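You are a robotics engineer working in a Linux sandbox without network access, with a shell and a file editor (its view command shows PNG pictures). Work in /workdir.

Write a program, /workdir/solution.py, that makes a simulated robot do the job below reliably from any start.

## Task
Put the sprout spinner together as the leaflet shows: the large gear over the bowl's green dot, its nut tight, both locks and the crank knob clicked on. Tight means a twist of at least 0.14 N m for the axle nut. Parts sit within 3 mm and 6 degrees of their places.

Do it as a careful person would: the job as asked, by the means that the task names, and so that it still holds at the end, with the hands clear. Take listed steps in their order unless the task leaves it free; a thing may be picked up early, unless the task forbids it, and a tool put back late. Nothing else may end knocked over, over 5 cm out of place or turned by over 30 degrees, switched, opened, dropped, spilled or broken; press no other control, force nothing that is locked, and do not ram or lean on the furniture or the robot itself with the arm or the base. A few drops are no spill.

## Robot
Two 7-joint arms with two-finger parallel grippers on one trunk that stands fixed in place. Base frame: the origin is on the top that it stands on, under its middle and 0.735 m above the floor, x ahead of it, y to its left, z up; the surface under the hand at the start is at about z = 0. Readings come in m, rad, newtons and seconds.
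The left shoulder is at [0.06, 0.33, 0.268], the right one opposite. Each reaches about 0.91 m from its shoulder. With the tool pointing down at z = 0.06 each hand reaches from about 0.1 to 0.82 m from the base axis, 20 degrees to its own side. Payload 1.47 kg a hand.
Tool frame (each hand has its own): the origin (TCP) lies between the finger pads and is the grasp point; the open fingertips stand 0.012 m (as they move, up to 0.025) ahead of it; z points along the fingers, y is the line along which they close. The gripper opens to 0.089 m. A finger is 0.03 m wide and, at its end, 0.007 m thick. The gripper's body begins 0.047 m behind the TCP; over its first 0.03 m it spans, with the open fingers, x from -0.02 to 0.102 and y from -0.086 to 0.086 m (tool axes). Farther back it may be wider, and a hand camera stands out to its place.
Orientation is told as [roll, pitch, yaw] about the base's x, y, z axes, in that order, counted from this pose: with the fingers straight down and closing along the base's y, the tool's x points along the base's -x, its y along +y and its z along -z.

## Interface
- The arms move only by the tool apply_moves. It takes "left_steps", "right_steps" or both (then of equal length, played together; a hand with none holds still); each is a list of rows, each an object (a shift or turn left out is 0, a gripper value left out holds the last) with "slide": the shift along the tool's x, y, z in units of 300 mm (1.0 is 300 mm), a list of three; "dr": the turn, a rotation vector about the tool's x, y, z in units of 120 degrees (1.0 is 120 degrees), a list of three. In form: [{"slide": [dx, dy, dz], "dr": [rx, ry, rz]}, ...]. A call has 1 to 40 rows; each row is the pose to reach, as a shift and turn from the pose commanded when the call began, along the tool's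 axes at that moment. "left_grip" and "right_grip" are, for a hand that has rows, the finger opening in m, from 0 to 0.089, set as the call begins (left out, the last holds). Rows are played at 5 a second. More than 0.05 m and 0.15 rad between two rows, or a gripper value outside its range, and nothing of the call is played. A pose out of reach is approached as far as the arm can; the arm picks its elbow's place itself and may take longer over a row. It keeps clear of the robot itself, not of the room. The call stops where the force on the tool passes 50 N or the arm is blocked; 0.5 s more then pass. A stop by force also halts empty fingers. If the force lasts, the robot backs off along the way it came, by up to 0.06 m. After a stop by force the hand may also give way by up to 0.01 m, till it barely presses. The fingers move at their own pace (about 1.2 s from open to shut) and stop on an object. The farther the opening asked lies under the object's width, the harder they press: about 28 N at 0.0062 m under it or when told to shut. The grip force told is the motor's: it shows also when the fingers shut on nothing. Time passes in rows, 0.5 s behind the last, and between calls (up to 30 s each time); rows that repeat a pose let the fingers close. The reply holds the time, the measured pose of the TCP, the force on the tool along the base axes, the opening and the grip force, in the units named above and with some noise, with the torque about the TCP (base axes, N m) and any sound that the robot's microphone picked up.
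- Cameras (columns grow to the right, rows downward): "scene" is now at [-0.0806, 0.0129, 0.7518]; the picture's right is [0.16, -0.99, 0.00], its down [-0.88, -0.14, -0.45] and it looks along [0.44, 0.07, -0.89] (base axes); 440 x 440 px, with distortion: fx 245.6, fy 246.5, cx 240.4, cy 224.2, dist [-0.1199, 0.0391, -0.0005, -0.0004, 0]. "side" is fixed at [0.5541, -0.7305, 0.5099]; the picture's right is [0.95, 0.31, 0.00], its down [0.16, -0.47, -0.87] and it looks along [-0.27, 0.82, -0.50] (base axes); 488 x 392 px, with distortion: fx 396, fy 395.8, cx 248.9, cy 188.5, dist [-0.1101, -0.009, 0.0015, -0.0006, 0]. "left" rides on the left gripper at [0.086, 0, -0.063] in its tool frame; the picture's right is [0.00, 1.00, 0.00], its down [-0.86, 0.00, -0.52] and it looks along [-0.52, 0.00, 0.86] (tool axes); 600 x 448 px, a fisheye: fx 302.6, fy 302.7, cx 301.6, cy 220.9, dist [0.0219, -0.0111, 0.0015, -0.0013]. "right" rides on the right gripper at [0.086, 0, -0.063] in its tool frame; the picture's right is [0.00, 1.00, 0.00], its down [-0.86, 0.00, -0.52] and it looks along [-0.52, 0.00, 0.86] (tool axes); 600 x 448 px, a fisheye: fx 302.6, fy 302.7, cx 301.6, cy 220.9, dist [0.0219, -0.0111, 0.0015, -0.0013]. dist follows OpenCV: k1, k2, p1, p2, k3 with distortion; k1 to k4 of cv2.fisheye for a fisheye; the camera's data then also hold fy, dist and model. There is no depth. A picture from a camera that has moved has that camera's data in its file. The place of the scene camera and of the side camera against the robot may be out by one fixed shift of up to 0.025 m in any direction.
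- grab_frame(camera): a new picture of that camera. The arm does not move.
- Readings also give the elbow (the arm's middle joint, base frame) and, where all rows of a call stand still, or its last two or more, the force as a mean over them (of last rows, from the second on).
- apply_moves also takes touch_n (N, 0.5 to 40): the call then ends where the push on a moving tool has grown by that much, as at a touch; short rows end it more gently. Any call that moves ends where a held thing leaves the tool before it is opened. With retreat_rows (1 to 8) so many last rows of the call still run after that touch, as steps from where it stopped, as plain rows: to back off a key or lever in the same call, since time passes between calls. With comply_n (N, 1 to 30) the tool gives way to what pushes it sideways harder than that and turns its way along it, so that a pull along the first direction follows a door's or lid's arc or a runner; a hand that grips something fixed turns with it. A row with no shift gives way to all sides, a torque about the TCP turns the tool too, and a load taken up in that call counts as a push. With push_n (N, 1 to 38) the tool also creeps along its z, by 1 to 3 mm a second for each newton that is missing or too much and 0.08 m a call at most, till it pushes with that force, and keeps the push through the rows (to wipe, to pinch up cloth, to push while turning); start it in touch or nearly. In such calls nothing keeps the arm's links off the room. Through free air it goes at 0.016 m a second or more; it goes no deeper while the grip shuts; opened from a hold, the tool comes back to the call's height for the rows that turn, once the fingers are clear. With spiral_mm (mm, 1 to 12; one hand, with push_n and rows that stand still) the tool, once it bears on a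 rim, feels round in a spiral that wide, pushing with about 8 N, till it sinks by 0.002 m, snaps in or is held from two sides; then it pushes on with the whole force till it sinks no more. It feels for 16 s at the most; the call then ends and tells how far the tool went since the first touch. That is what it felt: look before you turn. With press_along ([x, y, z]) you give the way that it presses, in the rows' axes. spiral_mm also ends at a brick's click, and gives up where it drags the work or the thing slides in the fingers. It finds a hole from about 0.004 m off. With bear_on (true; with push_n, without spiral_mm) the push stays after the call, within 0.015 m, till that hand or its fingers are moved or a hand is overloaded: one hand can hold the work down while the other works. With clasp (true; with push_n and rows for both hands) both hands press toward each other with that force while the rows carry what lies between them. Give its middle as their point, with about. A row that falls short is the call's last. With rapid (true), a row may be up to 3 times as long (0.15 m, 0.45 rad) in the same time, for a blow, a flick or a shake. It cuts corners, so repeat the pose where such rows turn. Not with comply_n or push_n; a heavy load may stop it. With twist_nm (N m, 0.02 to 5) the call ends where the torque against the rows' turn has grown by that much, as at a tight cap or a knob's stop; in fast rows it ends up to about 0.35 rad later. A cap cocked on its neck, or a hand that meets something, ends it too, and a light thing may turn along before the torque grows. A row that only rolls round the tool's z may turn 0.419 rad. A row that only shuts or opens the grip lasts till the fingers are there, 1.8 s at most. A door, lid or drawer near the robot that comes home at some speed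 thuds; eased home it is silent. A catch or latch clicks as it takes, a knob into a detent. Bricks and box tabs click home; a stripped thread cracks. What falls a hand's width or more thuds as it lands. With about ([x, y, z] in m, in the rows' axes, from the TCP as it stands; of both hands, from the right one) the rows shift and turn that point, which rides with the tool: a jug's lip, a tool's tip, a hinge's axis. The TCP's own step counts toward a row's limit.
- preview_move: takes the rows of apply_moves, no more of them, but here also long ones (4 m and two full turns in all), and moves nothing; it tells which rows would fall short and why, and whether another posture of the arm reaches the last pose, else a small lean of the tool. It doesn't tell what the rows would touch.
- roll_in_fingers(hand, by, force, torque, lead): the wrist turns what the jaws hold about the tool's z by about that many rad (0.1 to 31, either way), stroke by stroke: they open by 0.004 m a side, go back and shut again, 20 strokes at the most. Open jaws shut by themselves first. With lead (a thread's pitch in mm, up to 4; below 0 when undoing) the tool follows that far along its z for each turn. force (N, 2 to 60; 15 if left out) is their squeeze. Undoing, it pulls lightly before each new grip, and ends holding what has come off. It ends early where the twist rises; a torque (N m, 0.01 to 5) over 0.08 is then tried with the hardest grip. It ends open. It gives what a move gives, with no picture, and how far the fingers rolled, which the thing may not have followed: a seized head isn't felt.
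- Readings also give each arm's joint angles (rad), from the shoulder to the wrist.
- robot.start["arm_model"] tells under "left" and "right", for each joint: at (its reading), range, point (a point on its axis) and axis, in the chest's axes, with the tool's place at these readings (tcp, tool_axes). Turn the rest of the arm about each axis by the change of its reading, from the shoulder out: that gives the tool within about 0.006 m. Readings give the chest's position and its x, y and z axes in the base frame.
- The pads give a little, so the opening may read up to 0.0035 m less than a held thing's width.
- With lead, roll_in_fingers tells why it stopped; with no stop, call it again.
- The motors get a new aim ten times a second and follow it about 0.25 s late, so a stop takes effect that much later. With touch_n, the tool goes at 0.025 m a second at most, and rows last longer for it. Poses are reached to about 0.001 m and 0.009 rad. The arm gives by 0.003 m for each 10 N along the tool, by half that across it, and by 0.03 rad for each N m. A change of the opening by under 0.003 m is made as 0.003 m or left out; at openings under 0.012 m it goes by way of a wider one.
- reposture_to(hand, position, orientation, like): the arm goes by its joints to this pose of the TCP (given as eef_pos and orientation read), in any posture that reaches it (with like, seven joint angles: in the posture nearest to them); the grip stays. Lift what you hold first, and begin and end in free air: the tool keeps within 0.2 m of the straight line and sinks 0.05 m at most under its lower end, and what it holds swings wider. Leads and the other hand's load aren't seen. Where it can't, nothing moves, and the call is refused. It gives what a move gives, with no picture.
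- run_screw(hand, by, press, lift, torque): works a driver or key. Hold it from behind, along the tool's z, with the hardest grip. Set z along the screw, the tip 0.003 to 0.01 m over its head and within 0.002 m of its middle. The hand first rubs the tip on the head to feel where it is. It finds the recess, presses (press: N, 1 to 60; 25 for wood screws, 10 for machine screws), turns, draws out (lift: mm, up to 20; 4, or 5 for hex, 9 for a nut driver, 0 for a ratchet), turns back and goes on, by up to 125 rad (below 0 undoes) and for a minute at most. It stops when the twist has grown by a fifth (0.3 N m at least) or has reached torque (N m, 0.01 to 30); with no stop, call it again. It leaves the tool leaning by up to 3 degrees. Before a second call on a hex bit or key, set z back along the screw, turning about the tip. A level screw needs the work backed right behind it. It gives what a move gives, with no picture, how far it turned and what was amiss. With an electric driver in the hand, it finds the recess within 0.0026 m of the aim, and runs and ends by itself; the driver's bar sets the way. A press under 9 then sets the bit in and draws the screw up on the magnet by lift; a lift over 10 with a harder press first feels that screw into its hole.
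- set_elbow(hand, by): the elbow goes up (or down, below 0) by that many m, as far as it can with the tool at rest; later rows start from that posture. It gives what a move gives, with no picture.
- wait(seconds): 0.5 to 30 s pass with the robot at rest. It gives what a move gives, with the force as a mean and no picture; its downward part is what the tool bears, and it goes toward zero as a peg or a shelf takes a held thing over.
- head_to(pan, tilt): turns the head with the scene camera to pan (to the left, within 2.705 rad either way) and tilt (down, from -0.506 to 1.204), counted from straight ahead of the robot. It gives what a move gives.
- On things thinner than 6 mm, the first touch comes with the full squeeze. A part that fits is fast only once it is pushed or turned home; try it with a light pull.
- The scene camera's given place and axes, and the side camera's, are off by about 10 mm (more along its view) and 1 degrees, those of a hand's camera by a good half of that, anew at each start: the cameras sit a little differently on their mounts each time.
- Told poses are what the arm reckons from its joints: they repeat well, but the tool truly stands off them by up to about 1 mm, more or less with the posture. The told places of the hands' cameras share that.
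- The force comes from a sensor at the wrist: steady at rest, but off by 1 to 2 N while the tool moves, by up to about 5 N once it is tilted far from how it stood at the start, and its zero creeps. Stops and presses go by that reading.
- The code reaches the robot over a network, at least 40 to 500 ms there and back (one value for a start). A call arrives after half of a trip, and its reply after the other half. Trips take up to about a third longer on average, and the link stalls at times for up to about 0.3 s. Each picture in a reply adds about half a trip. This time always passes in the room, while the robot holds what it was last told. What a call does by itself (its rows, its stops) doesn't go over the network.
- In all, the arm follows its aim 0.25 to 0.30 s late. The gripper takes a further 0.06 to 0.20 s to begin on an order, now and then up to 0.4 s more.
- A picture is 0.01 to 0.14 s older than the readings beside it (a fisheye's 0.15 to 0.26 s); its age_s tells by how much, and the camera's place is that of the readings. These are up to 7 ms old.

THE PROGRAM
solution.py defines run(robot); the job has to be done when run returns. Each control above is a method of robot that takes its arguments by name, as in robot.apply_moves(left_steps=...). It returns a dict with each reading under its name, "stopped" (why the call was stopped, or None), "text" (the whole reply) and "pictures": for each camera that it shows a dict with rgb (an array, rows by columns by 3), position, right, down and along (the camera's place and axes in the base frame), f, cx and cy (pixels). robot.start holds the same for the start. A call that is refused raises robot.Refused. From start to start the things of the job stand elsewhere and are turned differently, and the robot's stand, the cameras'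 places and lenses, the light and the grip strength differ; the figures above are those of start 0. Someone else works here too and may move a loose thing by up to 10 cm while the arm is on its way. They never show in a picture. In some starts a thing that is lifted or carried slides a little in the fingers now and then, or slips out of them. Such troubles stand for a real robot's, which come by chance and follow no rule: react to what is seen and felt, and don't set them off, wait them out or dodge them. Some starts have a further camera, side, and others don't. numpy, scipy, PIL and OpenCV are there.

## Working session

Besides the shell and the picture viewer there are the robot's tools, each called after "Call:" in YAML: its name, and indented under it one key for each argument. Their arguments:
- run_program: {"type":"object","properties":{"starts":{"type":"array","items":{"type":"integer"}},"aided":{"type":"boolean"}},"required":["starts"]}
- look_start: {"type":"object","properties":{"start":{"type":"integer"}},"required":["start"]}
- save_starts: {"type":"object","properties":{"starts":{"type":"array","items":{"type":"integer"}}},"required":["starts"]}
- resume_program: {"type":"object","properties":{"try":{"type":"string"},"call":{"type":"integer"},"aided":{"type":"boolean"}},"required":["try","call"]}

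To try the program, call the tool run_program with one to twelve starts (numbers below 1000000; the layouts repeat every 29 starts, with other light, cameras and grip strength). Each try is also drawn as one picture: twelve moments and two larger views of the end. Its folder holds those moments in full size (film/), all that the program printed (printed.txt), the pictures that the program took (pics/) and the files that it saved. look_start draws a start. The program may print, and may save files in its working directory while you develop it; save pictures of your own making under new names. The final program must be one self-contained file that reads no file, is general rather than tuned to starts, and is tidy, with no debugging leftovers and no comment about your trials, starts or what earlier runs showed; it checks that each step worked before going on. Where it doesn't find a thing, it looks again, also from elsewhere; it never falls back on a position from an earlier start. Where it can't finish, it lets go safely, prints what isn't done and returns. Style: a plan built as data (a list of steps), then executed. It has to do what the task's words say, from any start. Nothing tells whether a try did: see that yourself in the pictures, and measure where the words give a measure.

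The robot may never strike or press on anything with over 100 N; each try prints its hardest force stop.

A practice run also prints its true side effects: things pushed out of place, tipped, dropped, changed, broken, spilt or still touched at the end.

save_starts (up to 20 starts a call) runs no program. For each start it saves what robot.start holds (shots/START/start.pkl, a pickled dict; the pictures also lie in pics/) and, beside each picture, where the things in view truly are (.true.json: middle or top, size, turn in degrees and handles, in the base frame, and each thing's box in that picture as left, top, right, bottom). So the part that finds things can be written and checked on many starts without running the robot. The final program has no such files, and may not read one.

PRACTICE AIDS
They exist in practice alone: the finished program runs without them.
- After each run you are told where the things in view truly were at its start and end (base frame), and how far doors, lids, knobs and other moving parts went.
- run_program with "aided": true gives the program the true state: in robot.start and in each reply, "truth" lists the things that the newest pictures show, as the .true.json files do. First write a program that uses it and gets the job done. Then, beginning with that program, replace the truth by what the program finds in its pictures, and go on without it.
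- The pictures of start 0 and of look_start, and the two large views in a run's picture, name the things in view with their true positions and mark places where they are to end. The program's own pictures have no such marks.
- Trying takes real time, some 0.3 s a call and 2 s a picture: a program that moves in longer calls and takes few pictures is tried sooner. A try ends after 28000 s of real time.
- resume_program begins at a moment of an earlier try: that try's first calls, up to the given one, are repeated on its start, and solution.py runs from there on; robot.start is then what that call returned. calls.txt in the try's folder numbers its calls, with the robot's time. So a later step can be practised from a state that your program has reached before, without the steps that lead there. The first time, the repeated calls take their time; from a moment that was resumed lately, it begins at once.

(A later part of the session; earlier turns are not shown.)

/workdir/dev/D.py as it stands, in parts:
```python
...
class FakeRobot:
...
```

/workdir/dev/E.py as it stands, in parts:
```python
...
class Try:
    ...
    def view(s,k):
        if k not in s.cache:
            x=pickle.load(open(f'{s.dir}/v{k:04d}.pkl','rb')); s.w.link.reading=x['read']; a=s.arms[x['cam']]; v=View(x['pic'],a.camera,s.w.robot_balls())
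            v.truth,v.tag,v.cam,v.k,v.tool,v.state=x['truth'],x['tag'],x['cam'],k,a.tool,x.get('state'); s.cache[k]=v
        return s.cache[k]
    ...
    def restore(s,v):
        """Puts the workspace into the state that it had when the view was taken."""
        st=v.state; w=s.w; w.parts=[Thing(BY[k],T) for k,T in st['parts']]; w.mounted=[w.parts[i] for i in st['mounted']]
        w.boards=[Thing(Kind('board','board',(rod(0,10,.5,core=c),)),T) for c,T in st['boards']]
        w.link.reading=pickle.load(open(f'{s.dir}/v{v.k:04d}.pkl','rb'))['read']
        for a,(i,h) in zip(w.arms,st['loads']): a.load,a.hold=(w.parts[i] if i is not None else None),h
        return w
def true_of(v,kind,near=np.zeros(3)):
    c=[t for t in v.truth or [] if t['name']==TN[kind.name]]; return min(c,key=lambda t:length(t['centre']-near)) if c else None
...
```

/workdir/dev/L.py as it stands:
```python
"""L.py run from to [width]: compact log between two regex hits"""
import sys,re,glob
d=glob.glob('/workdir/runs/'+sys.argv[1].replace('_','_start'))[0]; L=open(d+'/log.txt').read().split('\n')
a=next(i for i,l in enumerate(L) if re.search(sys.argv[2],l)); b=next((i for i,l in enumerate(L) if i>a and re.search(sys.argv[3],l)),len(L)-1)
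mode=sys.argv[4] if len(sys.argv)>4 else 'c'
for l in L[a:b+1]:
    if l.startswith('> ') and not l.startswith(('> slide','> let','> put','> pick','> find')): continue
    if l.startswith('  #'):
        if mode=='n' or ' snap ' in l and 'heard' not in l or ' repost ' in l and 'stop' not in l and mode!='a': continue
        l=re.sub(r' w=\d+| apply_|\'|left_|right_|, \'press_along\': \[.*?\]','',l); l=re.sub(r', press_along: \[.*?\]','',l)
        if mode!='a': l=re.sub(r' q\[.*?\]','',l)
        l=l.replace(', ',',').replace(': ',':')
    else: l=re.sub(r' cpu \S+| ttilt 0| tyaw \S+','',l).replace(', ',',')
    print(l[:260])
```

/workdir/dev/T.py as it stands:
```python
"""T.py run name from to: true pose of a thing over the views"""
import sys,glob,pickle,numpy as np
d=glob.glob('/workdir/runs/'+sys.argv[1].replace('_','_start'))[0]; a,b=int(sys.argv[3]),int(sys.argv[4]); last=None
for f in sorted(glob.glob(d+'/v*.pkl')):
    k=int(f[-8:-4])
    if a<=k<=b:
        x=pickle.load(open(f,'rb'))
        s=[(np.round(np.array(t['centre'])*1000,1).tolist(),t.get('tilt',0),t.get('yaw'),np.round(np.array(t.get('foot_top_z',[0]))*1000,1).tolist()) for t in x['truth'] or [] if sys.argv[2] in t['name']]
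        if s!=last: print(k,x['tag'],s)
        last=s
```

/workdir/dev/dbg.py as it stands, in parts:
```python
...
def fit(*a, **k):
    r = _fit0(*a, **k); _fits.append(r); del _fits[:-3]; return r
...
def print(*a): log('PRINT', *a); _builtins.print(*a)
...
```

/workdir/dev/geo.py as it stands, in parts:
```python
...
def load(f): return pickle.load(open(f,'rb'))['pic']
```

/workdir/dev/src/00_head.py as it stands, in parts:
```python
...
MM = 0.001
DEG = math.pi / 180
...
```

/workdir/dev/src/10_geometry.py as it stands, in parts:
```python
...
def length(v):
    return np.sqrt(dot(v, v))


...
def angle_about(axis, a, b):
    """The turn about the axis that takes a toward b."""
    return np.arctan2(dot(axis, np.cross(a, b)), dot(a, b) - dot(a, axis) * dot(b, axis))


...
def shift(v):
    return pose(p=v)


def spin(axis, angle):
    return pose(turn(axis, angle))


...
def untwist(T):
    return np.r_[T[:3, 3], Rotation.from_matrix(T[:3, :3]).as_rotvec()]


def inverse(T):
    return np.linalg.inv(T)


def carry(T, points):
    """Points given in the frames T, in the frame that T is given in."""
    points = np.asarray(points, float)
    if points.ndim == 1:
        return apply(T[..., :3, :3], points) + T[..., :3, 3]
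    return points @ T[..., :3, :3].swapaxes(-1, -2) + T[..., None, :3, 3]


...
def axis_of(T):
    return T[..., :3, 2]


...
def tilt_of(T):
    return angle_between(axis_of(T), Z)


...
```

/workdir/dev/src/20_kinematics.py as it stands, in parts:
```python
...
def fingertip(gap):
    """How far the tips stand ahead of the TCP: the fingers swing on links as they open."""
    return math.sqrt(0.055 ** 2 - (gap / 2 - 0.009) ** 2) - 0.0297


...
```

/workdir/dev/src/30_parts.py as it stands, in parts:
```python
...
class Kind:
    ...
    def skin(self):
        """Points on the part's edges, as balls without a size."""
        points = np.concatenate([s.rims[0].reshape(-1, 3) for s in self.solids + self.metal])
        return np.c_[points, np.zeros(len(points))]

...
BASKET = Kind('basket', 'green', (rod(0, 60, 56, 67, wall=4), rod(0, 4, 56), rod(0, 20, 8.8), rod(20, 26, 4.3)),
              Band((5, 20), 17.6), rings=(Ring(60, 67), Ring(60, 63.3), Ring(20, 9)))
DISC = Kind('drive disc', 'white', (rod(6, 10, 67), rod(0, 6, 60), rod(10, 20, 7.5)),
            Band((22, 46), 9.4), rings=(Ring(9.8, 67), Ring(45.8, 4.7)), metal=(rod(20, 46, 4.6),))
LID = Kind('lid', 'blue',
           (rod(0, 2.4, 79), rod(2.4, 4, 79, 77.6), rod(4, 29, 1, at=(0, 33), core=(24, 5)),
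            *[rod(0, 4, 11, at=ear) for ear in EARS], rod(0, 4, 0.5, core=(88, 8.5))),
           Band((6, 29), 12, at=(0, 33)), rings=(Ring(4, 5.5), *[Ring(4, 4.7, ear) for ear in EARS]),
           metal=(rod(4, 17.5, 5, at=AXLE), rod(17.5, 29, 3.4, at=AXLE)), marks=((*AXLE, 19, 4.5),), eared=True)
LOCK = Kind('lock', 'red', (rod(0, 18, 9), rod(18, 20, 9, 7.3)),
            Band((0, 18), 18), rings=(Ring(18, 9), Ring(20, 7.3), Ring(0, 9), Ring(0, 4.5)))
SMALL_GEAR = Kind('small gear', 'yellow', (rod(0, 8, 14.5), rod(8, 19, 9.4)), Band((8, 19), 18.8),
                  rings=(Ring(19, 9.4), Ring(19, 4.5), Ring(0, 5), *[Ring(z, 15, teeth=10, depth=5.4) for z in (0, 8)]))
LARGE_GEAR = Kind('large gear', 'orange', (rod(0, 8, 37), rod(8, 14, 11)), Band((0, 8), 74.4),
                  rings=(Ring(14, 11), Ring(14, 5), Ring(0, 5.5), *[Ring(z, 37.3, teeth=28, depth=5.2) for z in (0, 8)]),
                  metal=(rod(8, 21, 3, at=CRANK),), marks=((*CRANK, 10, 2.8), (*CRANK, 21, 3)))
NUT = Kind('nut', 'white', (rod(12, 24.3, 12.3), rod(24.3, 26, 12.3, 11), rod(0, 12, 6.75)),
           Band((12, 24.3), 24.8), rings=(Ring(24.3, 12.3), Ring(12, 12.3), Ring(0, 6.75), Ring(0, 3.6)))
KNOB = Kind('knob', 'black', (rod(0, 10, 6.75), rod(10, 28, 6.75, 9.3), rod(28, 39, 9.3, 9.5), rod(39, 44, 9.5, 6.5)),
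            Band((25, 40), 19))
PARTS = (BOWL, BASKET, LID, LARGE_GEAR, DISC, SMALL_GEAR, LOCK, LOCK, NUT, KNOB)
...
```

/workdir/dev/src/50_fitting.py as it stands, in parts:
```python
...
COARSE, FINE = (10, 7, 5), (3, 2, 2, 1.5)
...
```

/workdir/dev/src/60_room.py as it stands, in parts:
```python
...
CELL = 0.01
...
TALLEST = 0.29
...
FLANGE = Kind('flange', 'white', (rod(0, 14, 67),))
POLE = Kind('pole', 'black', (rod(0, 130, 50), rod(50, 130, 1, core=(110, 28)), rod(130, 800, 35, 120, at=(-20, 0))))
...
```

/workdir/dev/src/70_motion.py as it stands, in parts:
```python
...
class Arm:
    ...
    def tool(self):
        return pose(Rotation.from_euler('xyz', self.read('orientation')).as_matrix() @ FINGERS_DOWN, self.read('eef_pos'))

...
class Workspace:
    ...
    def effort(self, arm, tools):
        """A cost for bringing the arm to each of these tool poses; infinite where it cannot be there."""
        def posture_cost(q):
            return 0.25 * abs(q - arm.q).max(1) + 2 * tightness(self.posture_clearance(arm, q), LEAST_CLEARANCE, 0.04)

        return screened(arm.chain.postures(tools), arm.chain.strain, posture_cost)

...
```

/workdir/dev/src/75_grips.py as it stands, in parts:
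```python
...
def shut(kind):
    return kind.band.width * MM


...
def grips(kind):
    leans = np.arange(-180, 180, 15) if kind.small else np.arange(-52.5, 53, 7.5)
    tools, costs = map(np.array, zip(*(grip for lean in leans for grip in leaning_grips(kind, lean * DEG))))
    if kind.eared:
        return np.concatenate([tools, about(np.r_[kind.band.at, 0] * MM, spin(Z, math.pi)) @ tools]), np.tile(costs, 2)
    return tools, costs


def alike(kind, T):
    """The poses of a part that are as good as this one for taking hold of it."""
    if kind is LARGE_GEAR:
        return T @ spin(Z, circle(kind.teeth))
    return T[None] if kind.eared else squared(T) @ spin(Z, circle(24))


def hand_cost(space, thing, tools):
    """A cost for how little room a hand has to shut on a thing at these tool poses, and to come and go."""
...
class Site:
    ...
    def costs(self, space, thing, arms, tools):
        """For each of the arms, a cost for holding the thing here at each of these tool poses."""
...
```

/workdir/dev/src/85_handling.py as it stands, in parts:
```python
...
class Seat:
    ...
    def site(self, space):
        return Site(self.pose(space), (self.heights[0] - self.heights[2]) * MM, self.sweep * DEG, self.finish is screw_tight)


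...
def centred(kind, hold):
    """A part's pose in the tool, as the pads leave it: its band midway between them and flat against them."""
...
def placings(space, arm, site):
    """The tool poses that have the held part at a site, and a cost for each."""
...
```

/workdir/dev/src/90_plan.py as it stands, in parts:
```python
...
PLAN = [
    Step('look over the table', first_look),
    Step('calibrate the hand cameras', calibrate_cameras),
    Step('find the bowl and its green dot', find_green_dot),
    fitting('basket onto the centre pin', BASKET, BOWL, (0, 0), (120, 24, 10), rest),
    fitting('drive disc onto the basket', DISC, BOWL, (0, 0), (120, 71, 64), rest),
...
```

```bash
cd /workdir/dev; cat t44.py | head -30; cat S.py; cat src/20_kinematics.py; sed -n 1,170p src/10_geometry.py
```

```text
import sys; args=sys.argv[1:]; sys.argv=sys.argv[:1]; __name__='x'
exec(open('/workdir/dev/t40.py').read())
n,upto=int(args[0]),int(args[1])
m,w=world(n); OUT=[]
for step in PLAN[3:upto]:
    seat=step.arguments[0]; th=next_part(w,seat.kind,place_of(seat.pose(w))); th.pose=shift(-seat.travel*MM*Z)@seat.pose(w); w.mounted.append(th)
seat=PLAN[upto].arguments[0]; s2=Seat(seat.kind,seat.host,seat.at,seat.heights,rest,seat.sweep,seat.travel); object.__setattr__(s2,'site',seat.site)
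try: mount(w,s2)
except Trouble: traceback.print_exc(limit=-4)
print(OUT)
import glob as _g
for _f in sorted(_g.glob('/workdir/dev/src/[0-9]*.py')): exec(compile(open(_f).read(),_f,'exec'))
import pickle, sys, time, glob, os
np.set_printoptions(precision=3,suppress=True,linewidth=220)
def start(s): return pickle.load(open(f'/workdir/shots/{s}/start.pkl','rb'))
# ---------------------------------------------------------------- the robot's shape and kinematics

FINGERS_DOWN = np.diag([-1.0, 1.0, -1.0])
WIDEST = 0.0888
PAD_HALF_WIDTH, PAD_LENGTH = 15 * MM, 32 * MM
JOINT_MARGINS = np.array([0.08, 0.08, 0.08, 0.04, 0.08, 0.08, 0.15])

# Balls that fill a finger: x, outward from the pad, back from the tip, radius (mm).
FINGER = [(x, out, 0.2, 0.2) for x in (-14.8, 14.8) for out in (0.8, 6.8)]
FINGER += [(x, 3.5, back, 3.5) for back in (3.5, 11) for x in (-11.5, -6, 0, 6, 11.5)]
FINGER += [(x, 6, back, 6) for back in (21, 29, 37) for x in (-9, 0, 9)]
FINGER += [(x, out, back, r) for out, back, r in ((9, 45, 9), (17, 55, 10), (26, 65, 11), (30, 75, 12)) for x in (-9, 9)]
# Balls that fill the gripper's body, its plug and its camera: x, y, z in the tool frame, radius (mm).
BODY = [(0, y, -76, 26) for y in (-30, 0, 30)] + [(0, y, z, 38) for y in (-22, 22) for z in (-110, -140)]
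BODY += [(0, 0, -175, 46), (0, 0, -215, 48), (0, 0, -255, 50), (50, 0, -100, 18)]
BODY += [(-47, y, z, 15) for y in (-8, 8) for z in (-89, -108)]
BODY += [(x, y, z, 14) for x in (78, 94) for y in (-10, 10) for z in (-66, -88)]
HAND_BULK = np.array([(0, 0, -20, 65), (30, 0, -85, 90), (0, 0, -170, 60), (0, 0, -240, 60)]) * MM


def fingertip(gap):
    """How far the tips stand ahead of the TCP: the fingers swing on links as they open."""
    return math.sqrt(0.055 ** 2 - (gap / 2 - 0.009) ** 2) - 0.0297


def finger_balls(gap):
    x, out, back, radius = np.array(FINGER).T * MM
    return np.concatenate([np.c_[x, side * (gap / 2 + out), fingertip(gap) - back, radius] for side in (-1, 1)])


def hand_balls(*gaps):
    return np.concatenate([np.array(BODY) * MM] + [finger_balls(gap) for gap in gaps])


def moved_balls(T, balls):
    centres = carry(T, balls[:, :3])
    return np.concatenate([centres, np.broadcast_to(balls[:, 3:], centres.shape[:-1] + (1,))], -1)


class Chain:
    """Kinematics of one arm. The inverse keeps the elbow upright over the line from shoulder to wrist."""

    def __init__(self, model, chest, axes):
        axes = np.array(axes)
        self.low, self.high = np.array(model['range']).T
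        self.point = np.array(chest) + np.array(model['point']) @ axes
        self.axis = unit(np.array(model['axis']) @ axes)
        self.tool = pose(Rotation.from_matrix((np.array(model['tool_axes']) @ axes).T).as_matrix(),
                         np.array(chest) + np.array(model['tcp']) @ axes)
        to_zero = np.array(self.links(-np.array(model['at'])))
        self.point = apply(to_zero[:, :3, :3], self.point) + place_of(to_zero)
        self.axis, self.tool = apply(to_zero[:, :3, :3], self.axis), to_zero[6] @ self.tool
        self.shoulder, _, upper, elbow, wrist, _, _ = self.point
        fore = wrist + dot(elbow - wrist, self.axis[4]) * self.axis[4]
        self.column = np.array([[*self.shoulder[:2], z, 0.058] for z in np.linspace(0.03, self.shoulder[2], 7)])
        out = self.axis[1] * np.sign(self.axis[1] @ self.shoulder)
        self.inner = [(1, self.shoulder + t * (upper - self.shoulder) - aside * out, 0.06)
                      for t, aside in ((0, 0), (0, 0.07), (0.3, 0.06), (0.45, 0), (0.7, 0))]
        self.outer = [(2, elbow + aside * out, 0.05) for aside in (-0.052, 0, 0.052)]
        self.outer += [(2, self.shoulder + 0.85 * (upper - self.shoulder) - 0.02 * out, 0.055)]
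        self.outer += [(3, (elbow + fore) / 2 + 0.15 * (wrist - fore) + 0.065 * out, 0.04)]
        self.outer += [(3, fore + t * (wrist - fore) + aside * out, 0.055)
                       for t, aside in ((0.3, 0.035), (0.35, 0), (0.6, 0), (0.8, 0))]
        self.outer += [(4, wrist + aside * out, 0.05) for aside in (-0.02, 0.04)]

    def links(self, q):
        """For postures q, each link's motion away from the zero posture."""
        motions = [about(self.point[j], spin(self.axis[j], q[..., j])) for j in range(7)]
        return list(itertools.accumulate(motions, np.matmul))

    def forward(self, q):
        return self.links(q)[6] @ self.tool

    def balls(self, q):
        """Balls that fill the upper arm, and balls that fill the arm from the elbow to the wrist."""
        links = self.links(q)
        return [np.concatenate([moved_balls(links[j], np.r_[p, r][None]) for j, p, r in group], -2)
                for group in (self.inner, self.outer)]

    def solve(self, tools, q7):
        """The postures that bring the wrist to its place for given last joints, and by how much each is askew."""
        a, (S, _, _, E, W, _, G) = self.axis, self.point
        hand = tools @ inverse(self.tool) @ about(G, spin(a[6], -q7))
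        reach, pitch_axis, roll_axis = carry(hand, W) - S, hand[..., :3, :3] @ a[5], hand[..., :3, :3] @ a[6]
        with np.errstate(invalid='ignore'):
            bend = np.arccos((dot(reach, reach) - dot(W - E, W - E) - dot(E - S, E - S)) / (2 * length(W - E) * length(E - S)))
        q4 = angle_about(a[3], W - E, E - S) % (2 * math.pi) + bend
        q1 = angle_about(a[0], E - S, reach)
        q2 = angle_about(a[1], turn(a[3], q4) @ (W - E) + E - S, apply(turn(a[0], -q1), reach))
        to_forearm = turn(a[3], -q4) @ turn(a[1], -q2) @ turn(a[0], -q1)
        pitch_axis, roll_axis = apply(to_forearm, pitch_axis), apply(to_forearm, roll_axis)
        q5 = angle_about(a[4], a[5], pitch_axis)
        q6 = angle_about(a[5], a[6], apply(turn(a[4], -q5), roll_axis))
        return np.stack(np.broadcast_arrays(q1, q2, 0, q4, q5, q6, q7), -1), pitch_axis @ a[4]

    def strain(self, q):
        """How awkward postures are: wrist twisted, arm stretched, joints near their ends. Infinite out of range."""
        room = np.minimum(q - self.low, self.high - q)
        strain = 0.3 * q[..., 4] ** 2 + 0.8 * ramp(q[..., 5], 0.2, -0.4)
        strain += 3 * ramp(q[..., 3], 1.0, 0.4) ** 2 + 2 * (ramp(room, 0.35, 0) ** 2).sum(-1)
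        return np.where((room > JOINT_MARGINS).all(-1) & (abs(q[..., 4]) < 2), strain, np.inf)

    def postures(self, tools):
        """The easiest posture for each tool pose; NaN where there is none."""
        q7 = np.linspace(self.low[6], self.high[6], 33)
        askew = self.solve(tools[:, None], q7)[1]
        which, at = np.nonzero(askew[:, :-1] * askew[:, 1:] < 0)
        before, after = askew[which, at], askew[which, at + 1]
        found, askew = self.solve(tools[which], q7[at] + (q7[1] - q7[0]) * before / (before - after))
        strain, best = np.where(abs(askew) < 0.01, self.strain(found), np.inf), np.full((len(tools), 7), np.nan)
        for i in np.argsort(-strain):
            if np.isfinite(strain[i]):
                best[which[i]] = found[i]
        return best

    def posture(self, tool):
        q = self.postures(tool[None])[0]
        return q if np.isfinite(q).all() else None
# ---------------------------------------------------------------- geometry

def length(v):
    return np.sqrt(dot(v, v))


def unit(v):
    return np.asarray(v, float) / np.maximum(length(v), 1e-12)[..., None]


def dot(a, b):
    return np.einsum('...i,...i', a, b)


def wrap(angle, period=2 * math.pi):
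    return (angle + period / 2) % period - period / 2


def ramp(value, zero, one):
    """Goes from 0 to 1 while the value goes from `zero` to `one`."""
    return np.clip((value - zero) / (one - zero), 0, 1)


def circle(count):
    return np.arange(count) * 2 * math.pi / count


def heading(angle):
    return np.stack([np.cos(angle), np.sin(angle), np.zeros_like(angle)], -1)


def turn(axis, angle):
    """Rotation matrices about one axis, for an angle or an array of them."""
    angle = np.asarray(angle, float)[..., None, None]
    x, y, z = unit(axis)
    k = np.array([[0, -z, y], [z, 0, -x], [-y, x, 0]])
    return np.eye(3) + np.sin(angle) * k + (1 - np.cos(angle)) * (k @ k)


def apply(R, v):
    return (R @ np.asarray(v)[..., None])[..., 0]


def angle_about(axis, a, b):
    """The turn about the axis that takes a toward b."""
    return np.arctan2(dot(axis, np.cross(a, b)), dot(a, b) - dot(a, axis) * dot(b, axis))


def angle_between(a, b):
    return math.acos(np.clip(unit(a) @ unit(b), -1, 1))


def pose(R=np.eye(3), p=np.zeros(3)):
    """Homogeneous matrices from rotations and positions."""
    T = np.zeros(np.broadcast_shapes(np.shape(R)[:-2], np.shape(p)[:-1]) + (4, 4))
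    T[..., :3, :3], T[..., :3, 3], T[..., 3, 3] = R, p, 1
    return T


def shift(v):
    return pose(p=v)


def spin(axis, angle):
    return pose(turn(axis, angle))


def twist(v):
    """The pose made of a shift v[:3] and a rotation vector v[3:]."""
    return pose(Rotation.from_rotvec(v[3:]).as_matrix(), v[:3])


def untwist(T):
    return np.r_[T[:3, 3], Rotation.from_matrix(T[:3, :3]).as_rotvec()]


def inverse(T):
    return np.linalg.inv(T)


def carry(T, points):
    """Points given in the frames T, in the frame that T is given in."""
    points = np.asarray(points, float)
    if points.ndim == 1:
        return apply(T[..., :3, :3], points) + T[..., :3, 3]
    return points @ T[..., :3, :3].swapaxes(-1, -2) + T[..., None, :3, 3]


def place_of(T):
    return T[..., :3, 3]


def axis_of(T):
    return T[..., :3, 2]


def yaw_of(T):
    return math.atan2(T[1, 0] - T[0, 1], T[0, 0] + T[1, 1])


def tilt_of(T):
    return angle_between(axis_of(T), Z)


def euler_angles(R):
    """Roll, pitch and yaw, also where the pitch is a right angle."""
    yaw = math.atan2(R[1, 0], R[0, 0])
    R = turn(Z, -yaw) @ R
    return [math.atan2(-R[1, 2], R[1, 1]), math.atan2(-R[2, 0], R[0, 0]), yaw]


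def levelled(T):
    return pose(turn(Z, yaw_of(T)), place_of(T))


def squared(T):
    """The frame turned about its own z till its y is level."""
    return T @ spin(Z, angle_about(Z, Y, np.cross(T[2, :3], Z)))


def about(point, T):
    """The motion T, made about a point instead of the origin."""
    return shift(point) @ T @ shift(-np.asarray(point))


def line(start, end, step, swing):
    """Poses from just after `start` to `end`, at most `step` and `swing` apart."""
    way = untwist(inverse(start) @ end)
    count = max(1, math.ceil(length(way[:3]) / step), math.ceil(length(way[3:]) / swing))
    return [start @ twist(way * (i + 1) / count) for i in range(count)]


@dataclass(frozen=True)
class Solid:
    """An upright frustum, in millimetres, drawn out to a rounded box by `core` and hollow if it has a `wall`."""
    z: tuple
    r: tuple
    at: tuple = (0, 0)
    core: tuple = (0, 0)
    wall: float = 0

    def distance(self, points):
        p = points / MM
        (z0, z1), (r0, r1) = self.z, self.r
        dx, dy = abs(p[..., 0] - self.at[0]) - self.core[0], abs(p[..., 1] - self.at[1]) - self.core[1]
        side = np.hypot(np.maximum(dx, 0), np.maximum(dy, 0)) + np.minimum(np.maximum(dx, dy), 0)
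        side = side - r0 - (r1 - r0) * ramp(p[..., 2], z0, z1)
        if self.wall:
            side = np.maximum(side, -self.wall - side)
        end = np.maximum(z0 - p[..., 2], p[..., 2] - z1)
        return (np.hypot(np.maximum(side, 0), np.maximum(end, 0)) + np.minimum(np.maximum(side, end), 0)) * MM

    def rims(self):
        """Points round the lower and the upper edge, and the outward direction at each."""
        (a, b), radius = self.core, max(self.r)
        steps = math.ceil(2 + 1.5 * math.sqrt(radius))
        cores, outs = [], []
        for quarter, (start, end) in enumerate(zip([(a, -b), (a, b), (-a, b), (-a, -b)],
                                                   [(a, b), (-a, b), (-a, -b), (a, -b)])):
            straight = np.linspace(start, end, math.ceil(math.dist(start, end) / 4), endpoint=False)
            cores += [*straight, *[end] * steps]
            outs += [quarter] * len(straight) + [quarter + i / steps for i in range(steps)]
        outs = heading(np.array(outs) * math.pi / 2)
        cores = np.c_[np.add(cores, self.at), np.zeros(len(outs))]
        return np.stack([(cores + r * outs + z * Z) * MM for z, r in zip(self.z, self.r)]), outs


def rod(z0, z1, r0, r1=None, **more):
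    return Solid((z0, z1), (r0, r1 or r0), **more)
```

```bash
cd /workdir/dev; cat >> E.py <<'E'
class _U(pickle.Unpickler):
    def persistent_load(s,i): return FakeRobot(None) if i=='robot' else next(k for k in (*PARTS,POLE,FLANGE) if k.name==i)
    def find_class(s,m,n): return globals()[n] if n in ('Workspace','Link','Arm','Chain','Camera','Thing','Kind','Solid','Room','View') else super().find_class(m,n)
def load_step(name,i):
    w=_U(open(glob.glob('/workdir/runs/'+name.replace('_','_start'))[0]+f'/step{i}.pkl','rb')).load()
    w.room.field=(ndimage.distance_transform_edt(w.room.heights[...,None]<=np.arange(0,TALLEST+.2,CELL))-.5)*CELL
    return w
def calls(name):
    f=open(glob.glob('/workdir/runs/'+name.replace('_','_start'))[0]+'/calls.pkl','rb'); o={}
    while True:
        try: x=pickle.load(f); o[x[0]]=x[1:]
        except EOFError: return o
E
cat > t53.py <<'E'
from E import *
w=load_step('022_12',8); C=calls('022_12'); t=Try('022_12')
w.link.reading=C[267][2]; arm=w.arms[0]; th=next(x for x in w.loose if x.kind is SMALL_GEAR)
v=t.view(262); th.pose=next(T for k,T in v.state['parts'] if k=='small gear')
seat=PLAN[8].arguments[0]; site=seat.site(w)
hold=inverse(arm.tool)@th.pose; arm.load,arm.hold=th,centred(SMALL_GEAR,hold); w.link.reading=C[268][2]
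f,c=placings(w,arm,site); print(c.round(1)); above=shift(site.lift*Z)@f@inverse(arm.hold); print(w.effort(arm,above).round(1))
print(hand_cost(w,th,f@inverse(arm.hold)).round(1))
g=grips(SMALL_GEAR)[0]; i=np.argmin([length(untwist(inverse(x)@spin(Z,angle_about(Z,inverse(arm.hold)[:3,1],Y))@inverse(arm.hold))*[1,1,1,.05,.05,.05]) for x in g]); print(untwist(inverse(g[i])@spin(Z,angle_about(Z,inverse(arm.hold)[:3,1],Y))@inverse(arm.hold))*1000)
print(site.costs(w,th,[arm],alike(SMALL_GEAR,site.pose)@g[i]).round(1))
E
python t53.py
```

```text
[inf inf inf inf inf inf inf inf inf inf inf inf inf inf inf inf inf inf inf inf inf inf inf inf]
[1.6 1.9 2.7 inf inf inf inf inf inf 3.  2.2 1.8 1.7 1.7 1.7 1.6 1.6 1.6 1.5 1.5 1.5 1.5 1.5 1.5]
[1.4 inf inf inf inf 0.3 0.  0.3 inf inf inf inf 1.3 inf inf inf 1.  0.  0.  0.  1.3 inf inf inf]
[ 0.234 -0.    -0.663 -0.    -2.402  0.   ]
[[inf inf inf inf inf inf inf inf inf inf inf inf inf inf inf inf inf inf 1.4 inf inf inf inf inf]]
```

```bash
cd /workdir/dev; cat > t54.py <<'E'
from E import *
OFF={'022_0':([-.6,-.8],[.95,1.5]),'022_1':([-.3,.5],[0,-1.2]),'022_3':([.1,-.6],[-.35,1]),'022_4':([-.3,-.5],[1,-.6]),'022_7':([.3,.3],[-.4,.45]),'022_12':([-.3,.7],[.5,-.4])}
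for name in OFF:
    t=Try(name)
    for k,c,tag in t.calls:
        if tag not in('mount','put_down'): continue
        v=t.view(k); w=t.restore(v); arm=t.arms[c]; th=arm.load
        if not th: continue
        tr=true_of(v,th.kind,th.middle)
        if not tr: continue
        off=np.r_[OFF[name][c=='right'],0]*MM
        def err(T): return ((carry(T,Z*(th.kind.skin[:,2].max()/2))-tr['centre']-off)*1000).round(1)
        closing=arm.tool[:3,1]; axes=np.c_[np.cross(closing,axis_of(th.pose)),closing,axis_of(th.pose)]
        lee=np.r_[.7*MM,.1*MM,4*MM,.1*DEG,3*DEG,2*DEG*(th.kind.teeth>0)]+1e-6
        f=fit(th.kind,th.pose,[v],lee,(12,8,5,*FINE),axes); f0=fit(th.kind,th.pose,[v],lee*[1,1,.2,1,.3,1],(4,*FINE),axes)
        print(name,k,th.kind.name[:6].ljust(6),'prior',err(th.pose),'wide',err(f.pose),f'q{f.quality:.2f} s{f.share_seen:.2f} t{tilt_of(f.pose)/DEG:.0f}/{tr.get("tilt",0)}','tight',err(f0.pose),f'q{f0.quality:.2f}')
E
python t54.py 2>&1 | sed 's/  */ /g; s/\[ /[/g; s/ \]/]/g; s/022_//' 
```

```text
0 59 basket prior [0.2 0.3 -1.5] wide [0.4 0.7 -1.2] q0.63 s0.63 t1/1 tight [0.4 0.7 -1.2] q0.63
0 98 drive prior [0.3 1.1 -0.9] wide [0.3 0.4 -1.5] q0.63 s0.82 t1/1 tight [0.2 0.3 -1.4] q0.62
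0 134 lid prior [1.5 0.5 -0.7] wide [0.8 -0.8 -0.8] q0.51 s0.72 t0/1 tight [0.8 -0.8 -0.8] q0.51
0 174 lock prior [-0.3 -0.5 -0.8] wide [-0.6 -0.7 -1.2] q0.55 s0.48 t0/2 tight [-0.5 -0.6 -1.1] q0.53
0 207 lock prior [-1. 1. -0.3] wide [-1.1 1. -0.6] q0.67 s0.53 t3/3 tight [-0.8 0.9 -0.2] q0.59
0 264 small prior [-2.8 -0.1 -0.3] wide [-2.8 -0.1 0.1] q0.19 s0.54 t1/0 tight [-2.7 -0.2 0.1] q0.39
0 306 large prior [0. 0.9 -0.3] wide [-0.3 0.8 0.7] q0.20 s0.65 t5/1 tight [-0.5 0.7 -1.4] q0.40
0 368 nut prior [-0.9 -0.7 1.9] wide [-0.8 -0.7 -1.3] q0.29 s0.47 t3/0 tight [-0.8 -0.7 1.9] q0.13
0 409 knob prior [-1. -2.7 -0.5] wide [-0.9 -5.2 -1.] q0.22 s0.49 t93/89 tight [-0.9 -2.9 -1.2] q0.16
0 434 knob prior [-0.5 -1.8 -0.] wide [-0.5 -1.8 -0.] q0.00 s0.00 t0/1 tight [-0.5 -1.8 -0.] q0.00
1 60 basket prior [0.4 -0.1 -1.] wide [-0. 0.5 -1.4] q0.55 s0.55 t0/1 tight [-0. 0.5 -1.3] q0.56
1 93 drive prior [1.6 -0.4 -0.7] wide [1. 0.1 -1.5] q0.71 s0.84 t1/1 tight [1. 0.1 -1.5] q0.71
1 126 lid prior [1.5 -0.1 -0.3] wide [1.3 -0.3 0.3] q0.45 s0.74 t1/0 tight [1.2 -0.3 0.2] q0.46
1 164 lock prior [0. 0.6 -0.1] wide [0. 0.6 -0.1] q0.00 s0.00 t0/0 tight [0. 0.6 -0.1] q0.00
1 206 lock prior [-0.4 0.9 -0.9] wide [-0.4 0.9 -0.4] q0.52 s0.31 t0/1 tight [-0.5 0.9 -0.6] q0.49
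1 248 small prior [-1.4 1.5 -0.4] wide [-1.7 1.5 -0.2] q0.44 s0.60 t8/0 tight [-1.5 1.5 -0.4] q0.38
1 293 large prior [-0.8 1.6 -0.7] wide [-0.4 1.3 -0.6] q0.19 s0.90 t6/0 tight [-0.1 1.1 -0.4] q0.22
1 328 nut prior [0.2 0.8 1.4] wide [0.2 0.8 0.8] q0.34 s0.09 t0/0 tight [0.3 0.8 0.9] q0.34
1 350 nut prior [1.5 1.1 -0.7] wide [1.5 1.1 0.8] q0.23 s0.39 t0/1 tight [1. 1.3 0.1] q0.21
1 398 knob prior [0.1 1.3 -0.7] wide [0.2 0.9 -2.8] q0.50 s0.48 t2/0 tight [0.4 0.5 -0.9] q0.49
3 68 basket prior [-0.2 -0.8 -0.9] wide [-1. -0.5 -1.] q0.46 s0.59 t1/0 tight [-0.9 -0.6 -1.] q0.46
3 109 drive prior [0.1 0.8 -1.5] wide [0.7 0.6 -1.8] q0.50 s0.84 t0/0 tight [0.7 0.6 -1.8] q0.50
3 143 lid prior [0.8 0.9 -1.4] wide [0.8 0.8 -0.3] q0.33 s0.81 t1/1 tight [0.8 0.7 -0.4] q0.36
3 194 lock prior [-0.8 -0.4 0.4] wide [-1. -0.1 -0.5] q0.51 s0.43 t0/0 tight [-0.8 -0.4 0.1] q0.45
3 228 lock prior [0.3 0.6 0.4] wide [0.1 0.8 0.] q0.52 s0.50 t1/0 tight [0.2 0.8 0.2] q0.51
3 267 small prior [-0.9 -0.2 -1.6] wide [-1.1 -0.2 -2.2] q0.34 s0.53 t0/1 tight [-1.4 -0.3 -1.4] q0.50
3 294 small prior [0.3 -0.2 0.6] wide [0. -0.1 -0.3] q0.38 s0.55 t0/1 tight [0.3 -0.3 0.3] q0.38
3 329 large prior [-0.7 -0.4 -0.6] wide [-1.1 0. -1.] q0.50 s0.74 t0/0 tight [-1.1 0. -0.7] q0.51
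3 366 nut prior [-0.6 -0.9 0.5] wide [-0.6 -0.8 0.1] q0.33 s0.51 t2/0 tight [-0.5 -0.8 0.3] q0.31
3 395 nut prior [-0.8 0.5 -0.1] wide [-0.9 0.5 -0.7] q0.35 s0.57 t1/0 tight [-0.7 0.5 -0.4] q0.34
3 442 knob prior [0.8 -0.5 0.8] wide [1. -0.8 -0.3] q0.46 s0.56 t1/2 tight [1. -0.8 -0.3] q0.46
4 68 basket prior [-1.3 0.8 -0.9] wide [-0.9 0.7 -0.5] q0.48 s0.50 t0/0 tight [-0.8 0.9 -0.8] q0.45
4 100 drive prior [-0.4 0.6 -1.3] wide [-1.2 -0.1 -0.7] q0.41 s0.82 t1/1 tight [-1.2 -0.1 -0.7] q0.40
4 135 lid prior [-0.7 0.5 -1.] wide [-0.8 0.5 -0.6] q0.53 s0.70 t0/0 tight [-0.8 0.5 -0.6] q0.53
4 167 lock prior [-1. 0.9 0.1] wide [-1. 0.8 -0.9] q0.44 s0.47 t2/1 tight [-1.3 0.7 -0.6] q0.42
7 63 basket prior [2.3 -0.8 0.6] wide [0.5 0.5 0.2] q0.62 s0.64 t2/1 tight [2.3 -0.6 1.] q0.15
7 109 drive prior [1.5 -0. -1.4] wide [0.9 -0.1 -1.6] q0.68 s0.84 t1/1 tight [0.9 -0.1 -1.6] q0.68
7 141 lid prior [1.8 1.3 -0.9] wide [1.5 1.7 0.5] q0.37 s0.73 t1/0 tight [1.5 1.7 0.3] q0.37
7 162 lid prior [-0.8 -0.9 3.4] wide [-0.9 -0.3 -0.3] q0.45 s0.82 t0/0 tight [-0.9 -0.3 -0.2] q0.38
7 187 lid prior [1.2 -0. -0.2] wide [1.5 -1.3 1.5] q0.32 s0.76 t1/0 tight [1.4 -1. 1.4] q0.29
7 224 lock prior [0.6 0.8 0.1] wide [0.6 0.8 0.5] q0.59 s0.06 t0/0 tight [0.5 0.8 0.5] q0.60
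7 263 lock prior [-0.4 0. -0.2] wide [-0.4 0. -0.2] q0.56 s0.55 t1/0 tight [-0.4 0. -0.1] q0.55
7 303 small prior [-1.9 -1.5 -1.] wide [-1.8 -1.4 2.3] q0.33 s0.51 t4/3 tight [-1.7 -1.4 0.] q0.32
7 330 small prior [1.6 1.2 0.9] wide [-0. -0.4 0.9] q0.31 s0.54 t91/85 tight [1.2 0.8 1.] q0.20
7 353 small prior [-2. -1.6 3.5] wide [-2. -1.6 3.4] q0.32 s0.56 t1/27 tight [-2. -1.6 3.4] q0.30
12 66 basket prior [-0.1 1.4 -1.1] wide [0.6 1.1 -0.5] q0.50 s0.62 t1/1 tight [0.6 1.1 -0.5] q0.50
12 99 drive prior [0.1 0.8 -1.3] wide [-0.5 0.8 -1.8] q0.43 s0.76 t1/1 tight [-0.5 0.8 -1.6] q0.44
12 139 lid prior [1.7 0.9 -0.6] wide [1.7 1. 2.] q0.30 s0.74 t1/1 tight [1.6 1. 1.8] q0.29
12 173 lock prior [2.1 -0.7 -0.2] wide [2.1 -0.7 -1.9] q0.45 s0.47 t0/1 tight [1.4 -0.7 -1.1] q0.45
12 209 lock prior [-1.8 -0.6 -0.4] wide [0.2 -0.6 -1.] q0.53 s0.57 t90/87 tight [-0.7 -0.6 -0.2] q0.48
12 239 lock prior [-0.3 -1.7 -0.4] wide [-0.1 -2.3 2.5] q0.46 s0.48 t1/3 tight [0.1 -3.2 0.5] q0.47
12 274 small prior [0.2 0.4 -0.4] wide [0.2 0.5 1.1] q0.32 s0.50 t5/1 tight [0.2 0.4 -0.2] q0.30
12 300 small prior [-0.5 -0.1 0.4] wide [-0.5 -0.1 0.4] q0.00 s0.00 t0/1 tight [-0.5 -0.1 0.4] q0.00
12 348 large prior [0.7 0.8 -0.2] wide [0.2 1.1 1.1] q0.28 s0.52 t5/0 tight [0.6 0.8 -0.5] q0.20
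12 384 nut prior [0.9 -0.1 -0.2] wide [0.8 0.1 -0.3] q0.28 s0.60 t1/0 tight [0.8 0.1 -0.2] q0.27
12 427 knob prior [-0.3 -1. -0.9] wide [-0.4 -0.9 0.1] q0.69 s0.39 t1/0 tight [-0.4 -0.7 -0.] q0.69
12 470 knob prior [-1.1 -1.4 0.1] wide [-1.1 -1.4 1.4] q0.17 s0.42 t0/0 tight [-1. -1.2 0.3] q0.16
12 507 knob prior [-0.5 -1.5 -0.4] wide [-0.5 -1.5 -0.5] q0.31 s0.34 t0/1 tight [-0.5 -1.5 -0.4] q0.31
12 546 knob prior [0.5 0.5 -0.1] wide [0.5 0.5 -0.8] q0.52 s0.35 t1/4 tight [0.7 0.7 -0.6] q0.53
```

```bash
cd /workdir; F='s/ t=[0-9.]*//; s/steps:6,//; s/steps:1,//; s/stopped in row.*//'; python dev/L.py 022_3 "STEP 6" "PRINT" c | sed "$F" | grep -v "steps:2}" | cut -c1-170; cd dev; cat > t55.py <<'E'
from E import *
for k in (LOCK,SMALL_GEAR,NUT,KNOB,LARGE_GEAR,LID,DISC,BASKET):
    T,c=grips(k); o=[]
    for g,cost in zip(T,c):
        p=carry(inverse(g),np.array([*k.band.at,np.mean(k.band.z)])*MM); a=math.atan2(-(g[:3,2]@np.cross(g[:3,1],Z)),-g[2,2])/DEG
        if -1<a<91: o.append(f'a{a:.0f}u{p[0]*1000:.0f}d{(fingertip(shut(k))-p[2])*1000:.1f}:{cost:.1f}')
    print(k.name,len(T),' '.join(o[:24]))
C=calls('022_3'); print([v[2].keys() for v in C.values() if v[0]=='grab_frame'][0]); print([v[2]['text'] for v in C.values() if v[0]=='grab_frame'][0])
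E
python t55.py
```

```text
=== STEP 6 click the first lock on call 160
< best_nearby q 0.55 lock mid[274.1,-712.1,10.0] tilt 0.0 yaw -7.7 ERR[-0.9,-0.1,-0.0]
< best_nearby q 0.56 lock mid[274.5,-711.5,10.0] tilt 0.0 yaw -22.4 ERR[-0.5,0.5,-0.0]
> find_open_end lock
< locate lock mid[274.5,-711.5,10.0] tilt 0.0 yaw -22.4 ERR[-0.5,0.5,-0.0]
< next_move right a-15 u-8 d-0.0 t15 SEAT
> pick_up lock right
  #165 {grip:0.03} p[236.9,-681.1,113.0] F[0.1,-0.2,0.2] M[0.02,0.02,-0.01] gap 30.0
  #170 {steps:12,touch_n:6} p[270.8,-694.6,42.6] F[0.1,-0.3,0.2] M[0.06,0.02,-0.01] gap 30.0
  #171 {steps:7,touch_n:6} p[271.8,-696.9,31.0] F[0.1,-0.3,0.1] M[0.04,0.01,-0.01] gap 30.0
  #172 {grip:0.0} p[271.9,-696.9,31.1] F[0.2,-0.1,0.3] M[0.02,0.03,-0.01] gap 0.0
< pick_up TROUBLE the fingers did not shut on the lock as they should
PRINT click the first lock on: the fingers did not shut on the lock as they should
lock 182 a-0u0d4.0:0.7 a-0u0d6.0:0.6 a-0u0d7.0:0.5 a-0u0d11.5:0.4 a15u-7d2.5:1.0 a15u-0d2.5:0.8 a15u-0d3.5:0.7 a15u-0d11.5:0.4 a15u8d0.0:1.3 a15u8d1.0:1.1 a15u9d0.0:1.4 a15u9d0.5:1.3 a15u10d9.5:0.8 a15u11d8.0:1.0 a30u-11d2.5:1.1 a30u-10d4.5:0.9 a30u-10d5.5:0.8 a30u-0d11.5:0.4 a30u10d6.0:1.0 a30u11d5.0:1.5 a45u-12d3.0:1.0 a45u-10d4.0:0.9 a45u-10d5.0:0.8 a45u0d11.5:0.4
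small gear 47 a-0u0d5.0:0.9 a15u-0d4.5:0.9 a15u3d4.0:1.1 a15u5d3.5:1.2 a15u5d4.5:1.1 a30u-7d2.5:1.4 a30u1d1.0:1.9 a30u1d2.5:1.3 a30u2d0.0:2.7 a30u2d2.0:1.5 a30u3d1.5:1.7 a30u7d2.5:1.4 a45u-12d2.5:1.6 a45u1d-0.0:3.2 a45u7d0.5:2.7 a60u-12d3.0:1.6 a60u-9d1.0:3.2 a75u-12d4.5:1.5 a75u-11d8.0:1.3 a75u-10d6.0:1.5 a90u-11d5.0:1.3
nut 195 a-0u0d11.5:0.6 a15u-0d10.0:0.6 a15u-0d11.0:0.6 a15u6d7.5:0.8 a15u7d10.0:0.7 a15u7d11.0:0.7 a15u8d7.5:0.8 a15u8d9.5:0.8 a30u0d7.0:0.6 a30u0d9.0:0.6 a30u0d10.0:0.6 a30u0d10.5:0.6 a30u5d4.0:1.0 a30u6d3.0:1.2 a30u6d5.5:0.9 a30u7d4.5:1.0 a30u7d6.0:0.9 a30u8d5.5:1.0 a30u8d9.0:0.8 a30u9d8.0:0.9 a45u-4d8.0:0.7 a45u-1d7.5:0.6 a45u0d8.0:0.6 a45u0d9.5:0.6
knob 127 a-0u0d11.5:0.5 a15u0d11.5:0.5 a15u10d11.5:0.8 a15u11d10.0:0.9 a30u-0d11.5:0.5 a30u10d7.0:1.0 a30u11d6.0:1.3 a45u0d10.5:0.5 a45u9d3.0:1.5 a45u9d5.0:1.1 a60u-0d9.0:0.5 a60u7d4.5:0.9 a60u9d4.0:1.2 a75u0d4.0:0.6 a75u0d7.0:0.5 a75u3d3.5:0.7 a90u0d5.0:0.5
large gear 45 a-0u0d1.0:2.8 a-0u0d2.0:2.0 a-0u0d9.0:0.9 a7u-12d1.0:3.4 a7u-9d1.5:2.5 a7u-0d9.0:0.9 a15u-12d0.5:3.8 a15u-12d1.5:2.9 a15u-0d9.0:0.9 a23u-13d0.5:4.1 a23u-12d1.0:3.2 a23u0d9.0:0.9 a30u-14d1.0:4.4 a30u-13d1.5:3.0 a30u0d8.5:0.9 a38u-14d0.5:4.5 a38u-13d1.0:3.5 a38u0d8.5:0.9 a45u-14d0.5:4.7 a45u-13d1.0:3.7 a45u0d8.0:0.9 a52u-14d0.5:5.2 a52u-14d2.0:3.5 a52u-0d7.5:0.9
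lid 30 a-0u0d11.0:0.4 a7u0d9.0:0.4 a15u-0d7.0:0.4 a23u0d5.5:0.5 a30u-0d4.0:0.5 a38u-4d5.5:0.6 a45u-7d7.5:0.6 a52u-6d6.5:0.6 a-0u0d11.0:0.4 a7u0d9.0:0.4 a15u0d7.0:0.4 a23u0d5.5:0.5 a30u-0d4.0:0.5 a38u-4d5.5:0.6 a45u-7d7.5:0.6 a52u-6d6.5:0.6
drive disc 15 a-0u0d11.5:0.3 a7u0d11.5:0.3 a15u-0d11.5:0.3 a23u0d11.5:0.3 a30u0d11.5:0.3 a38u0d10.0:0.3 a45u-0d9.0:0.3 a52u0d6.5:0.4
basket 9 a-0u0d6.0:0.6 a7u-1d4.5:0.8 a15u-4d3.5:0.9 a23u-10d4.5:1.0 a30u-11d5.0:1.0
dict_keys(['stopped', 'text', 'taken', 'truth'])
taken
```

```bash
cd /workdir; python dev/T.py 022_3 "lock" 160 195;  python dev/L.py 022_3 "STEP 6" "slide_on" a | grep -E "#16[5-9]|#17[0-3]|best_near|pick_up" | sed 's/ t=/ /' | cut -c1-200; for s in 0 1 3 4 7 12; do grep -h -A1 -E "no longer where|not where" runs/022_start$s/log.txt | grep PRINT | sed "s/^/$s /"; done
```

```text
160 inspect [([485.0, 130.0, 10.0], 0, -48.0, [0.0, 20.0]), ([275.0, -712.0, 10.0], 0, 65.0, [0.0, 20.0])]
162 locate [([275.0, -712.0, 10.0], 0, 65.0, [0.0, 20.0])]
177 locate [([175.0, -706.0, 10.0], 0, 64.0, [0.0, 20.0])]
194 mount [([485.0, 130.0, 10.0], 0, -48.0, [0.0, 20.0]), ([373.0, -297.0, 134.0], 0, 105.0, [124.0, 145.0])]
< best_nearby q 0.55 lock mid[274.1,-712.1,10.0] tilt 0.0 yaw -7.7 ERR[-0.9,-0.1,-0.0]
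< best_nearby q 0.56 lock mid[274.5,-711.5,10.0] tilt 0.0 yaw -22.4 ERR[-0.5,0.5,-0.0]
> pick_up lock right
  #165 320.8 {steps:1,grip:0.03} p[236.9,-681.1,113.0] F[0.1,-0.2,0.2] M[0.02,0.02,-0.01] gap 30.0 q[-1.11,-0.19,-0.01,2.7,0.28,0.4,2.47]
  #166 322.5 repost {hand:right} p[236.9,-681.1,250.6] F[0.5,-0.1,-0.2] M[0.01,0.06,-0.01] gap 30.0 q[-1.16,-0.45,0.0,2.48,0.16,0.87,2.59]
  #167 329.5 repost {hand:right} p[268.0,-680.9,249.7] F[0.3,-0.3,0.0] M[0.04,0.03,-0.02] gap 30.0 q[-0.93,-0.4,-0.06,2.44,-0.16,0.86,-2.69]
  #168 331.1 repost {hand:right} p[267.5,-680.5,93.7] F[0.0,-0.1,0.0] M[0.02,0.0,-0.01] gap 30.0 q[-0.94,-0.09,-0.09,2.66,-0.29,0.33,-2.56]
  #170 335.0 {steps:12,touch_n:6} p[270.8,-694.6,42.6] F[0.1,-0.3,0.2] M[0.06,0.02,-0.01] gap 30.0 q[-0.96,0.13,-0.12,2.63,-0.39,0.14,-2.48]
  #171 337.2 {steps:7,touch_n:6} p[271.8,-696.9,31.0] F[0.1,-0.3,0.1] M[0.04,0.01,-0.01] gap 30.0 q[-0.93,0.17,-0.15,2.61,-0.43,0.12,-2.44]
  #172 338.9 {steps:1,grip:0.0} p[271.9,-696.9,31.1] F[0.2,-0.1,0.3] M[0.02,0.03,-0.01] gap 0.0 q[-0.93,0.17,-0.15,2.61,-0.43,0.12,-2.44]
< pick_up TROUBLE the fingers did not shut on the lock as they should
  #173 340.4 {steps:1,grip:0.012} p[271.9,-696.9,31.0] F[0.1,0.0,0.1] M[0.0,0.01,-0.01] gap 11.8 q[-0.93,0.17,-0.15,2.61,-0.43,0.12,-2.44]
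< best_nearby q 0.61 lock mid[174.0,-705.7,10.0] tilt 0.0 yaw -2.6 ERR[-1.0,0.3,-0.0]
< best_nearby q 0.55 lock mid[174.5,-705.2,10.0] tilt 0.0 yaw -28.8 ERR[-0.5,0.8,-0.0]
> pick_up lock right
< pick_up q 0.54 seen 1.00 lock mid[174.9,-704.5,60.8] tilt 0.2 yaw -28.8 ERR[-0.1,1.5,50.8]
0 PRINT screw the nut tight: the nut is no longer where it was
12 PRINT click the knob onto the crank pin: the knob is no longer where it was
```

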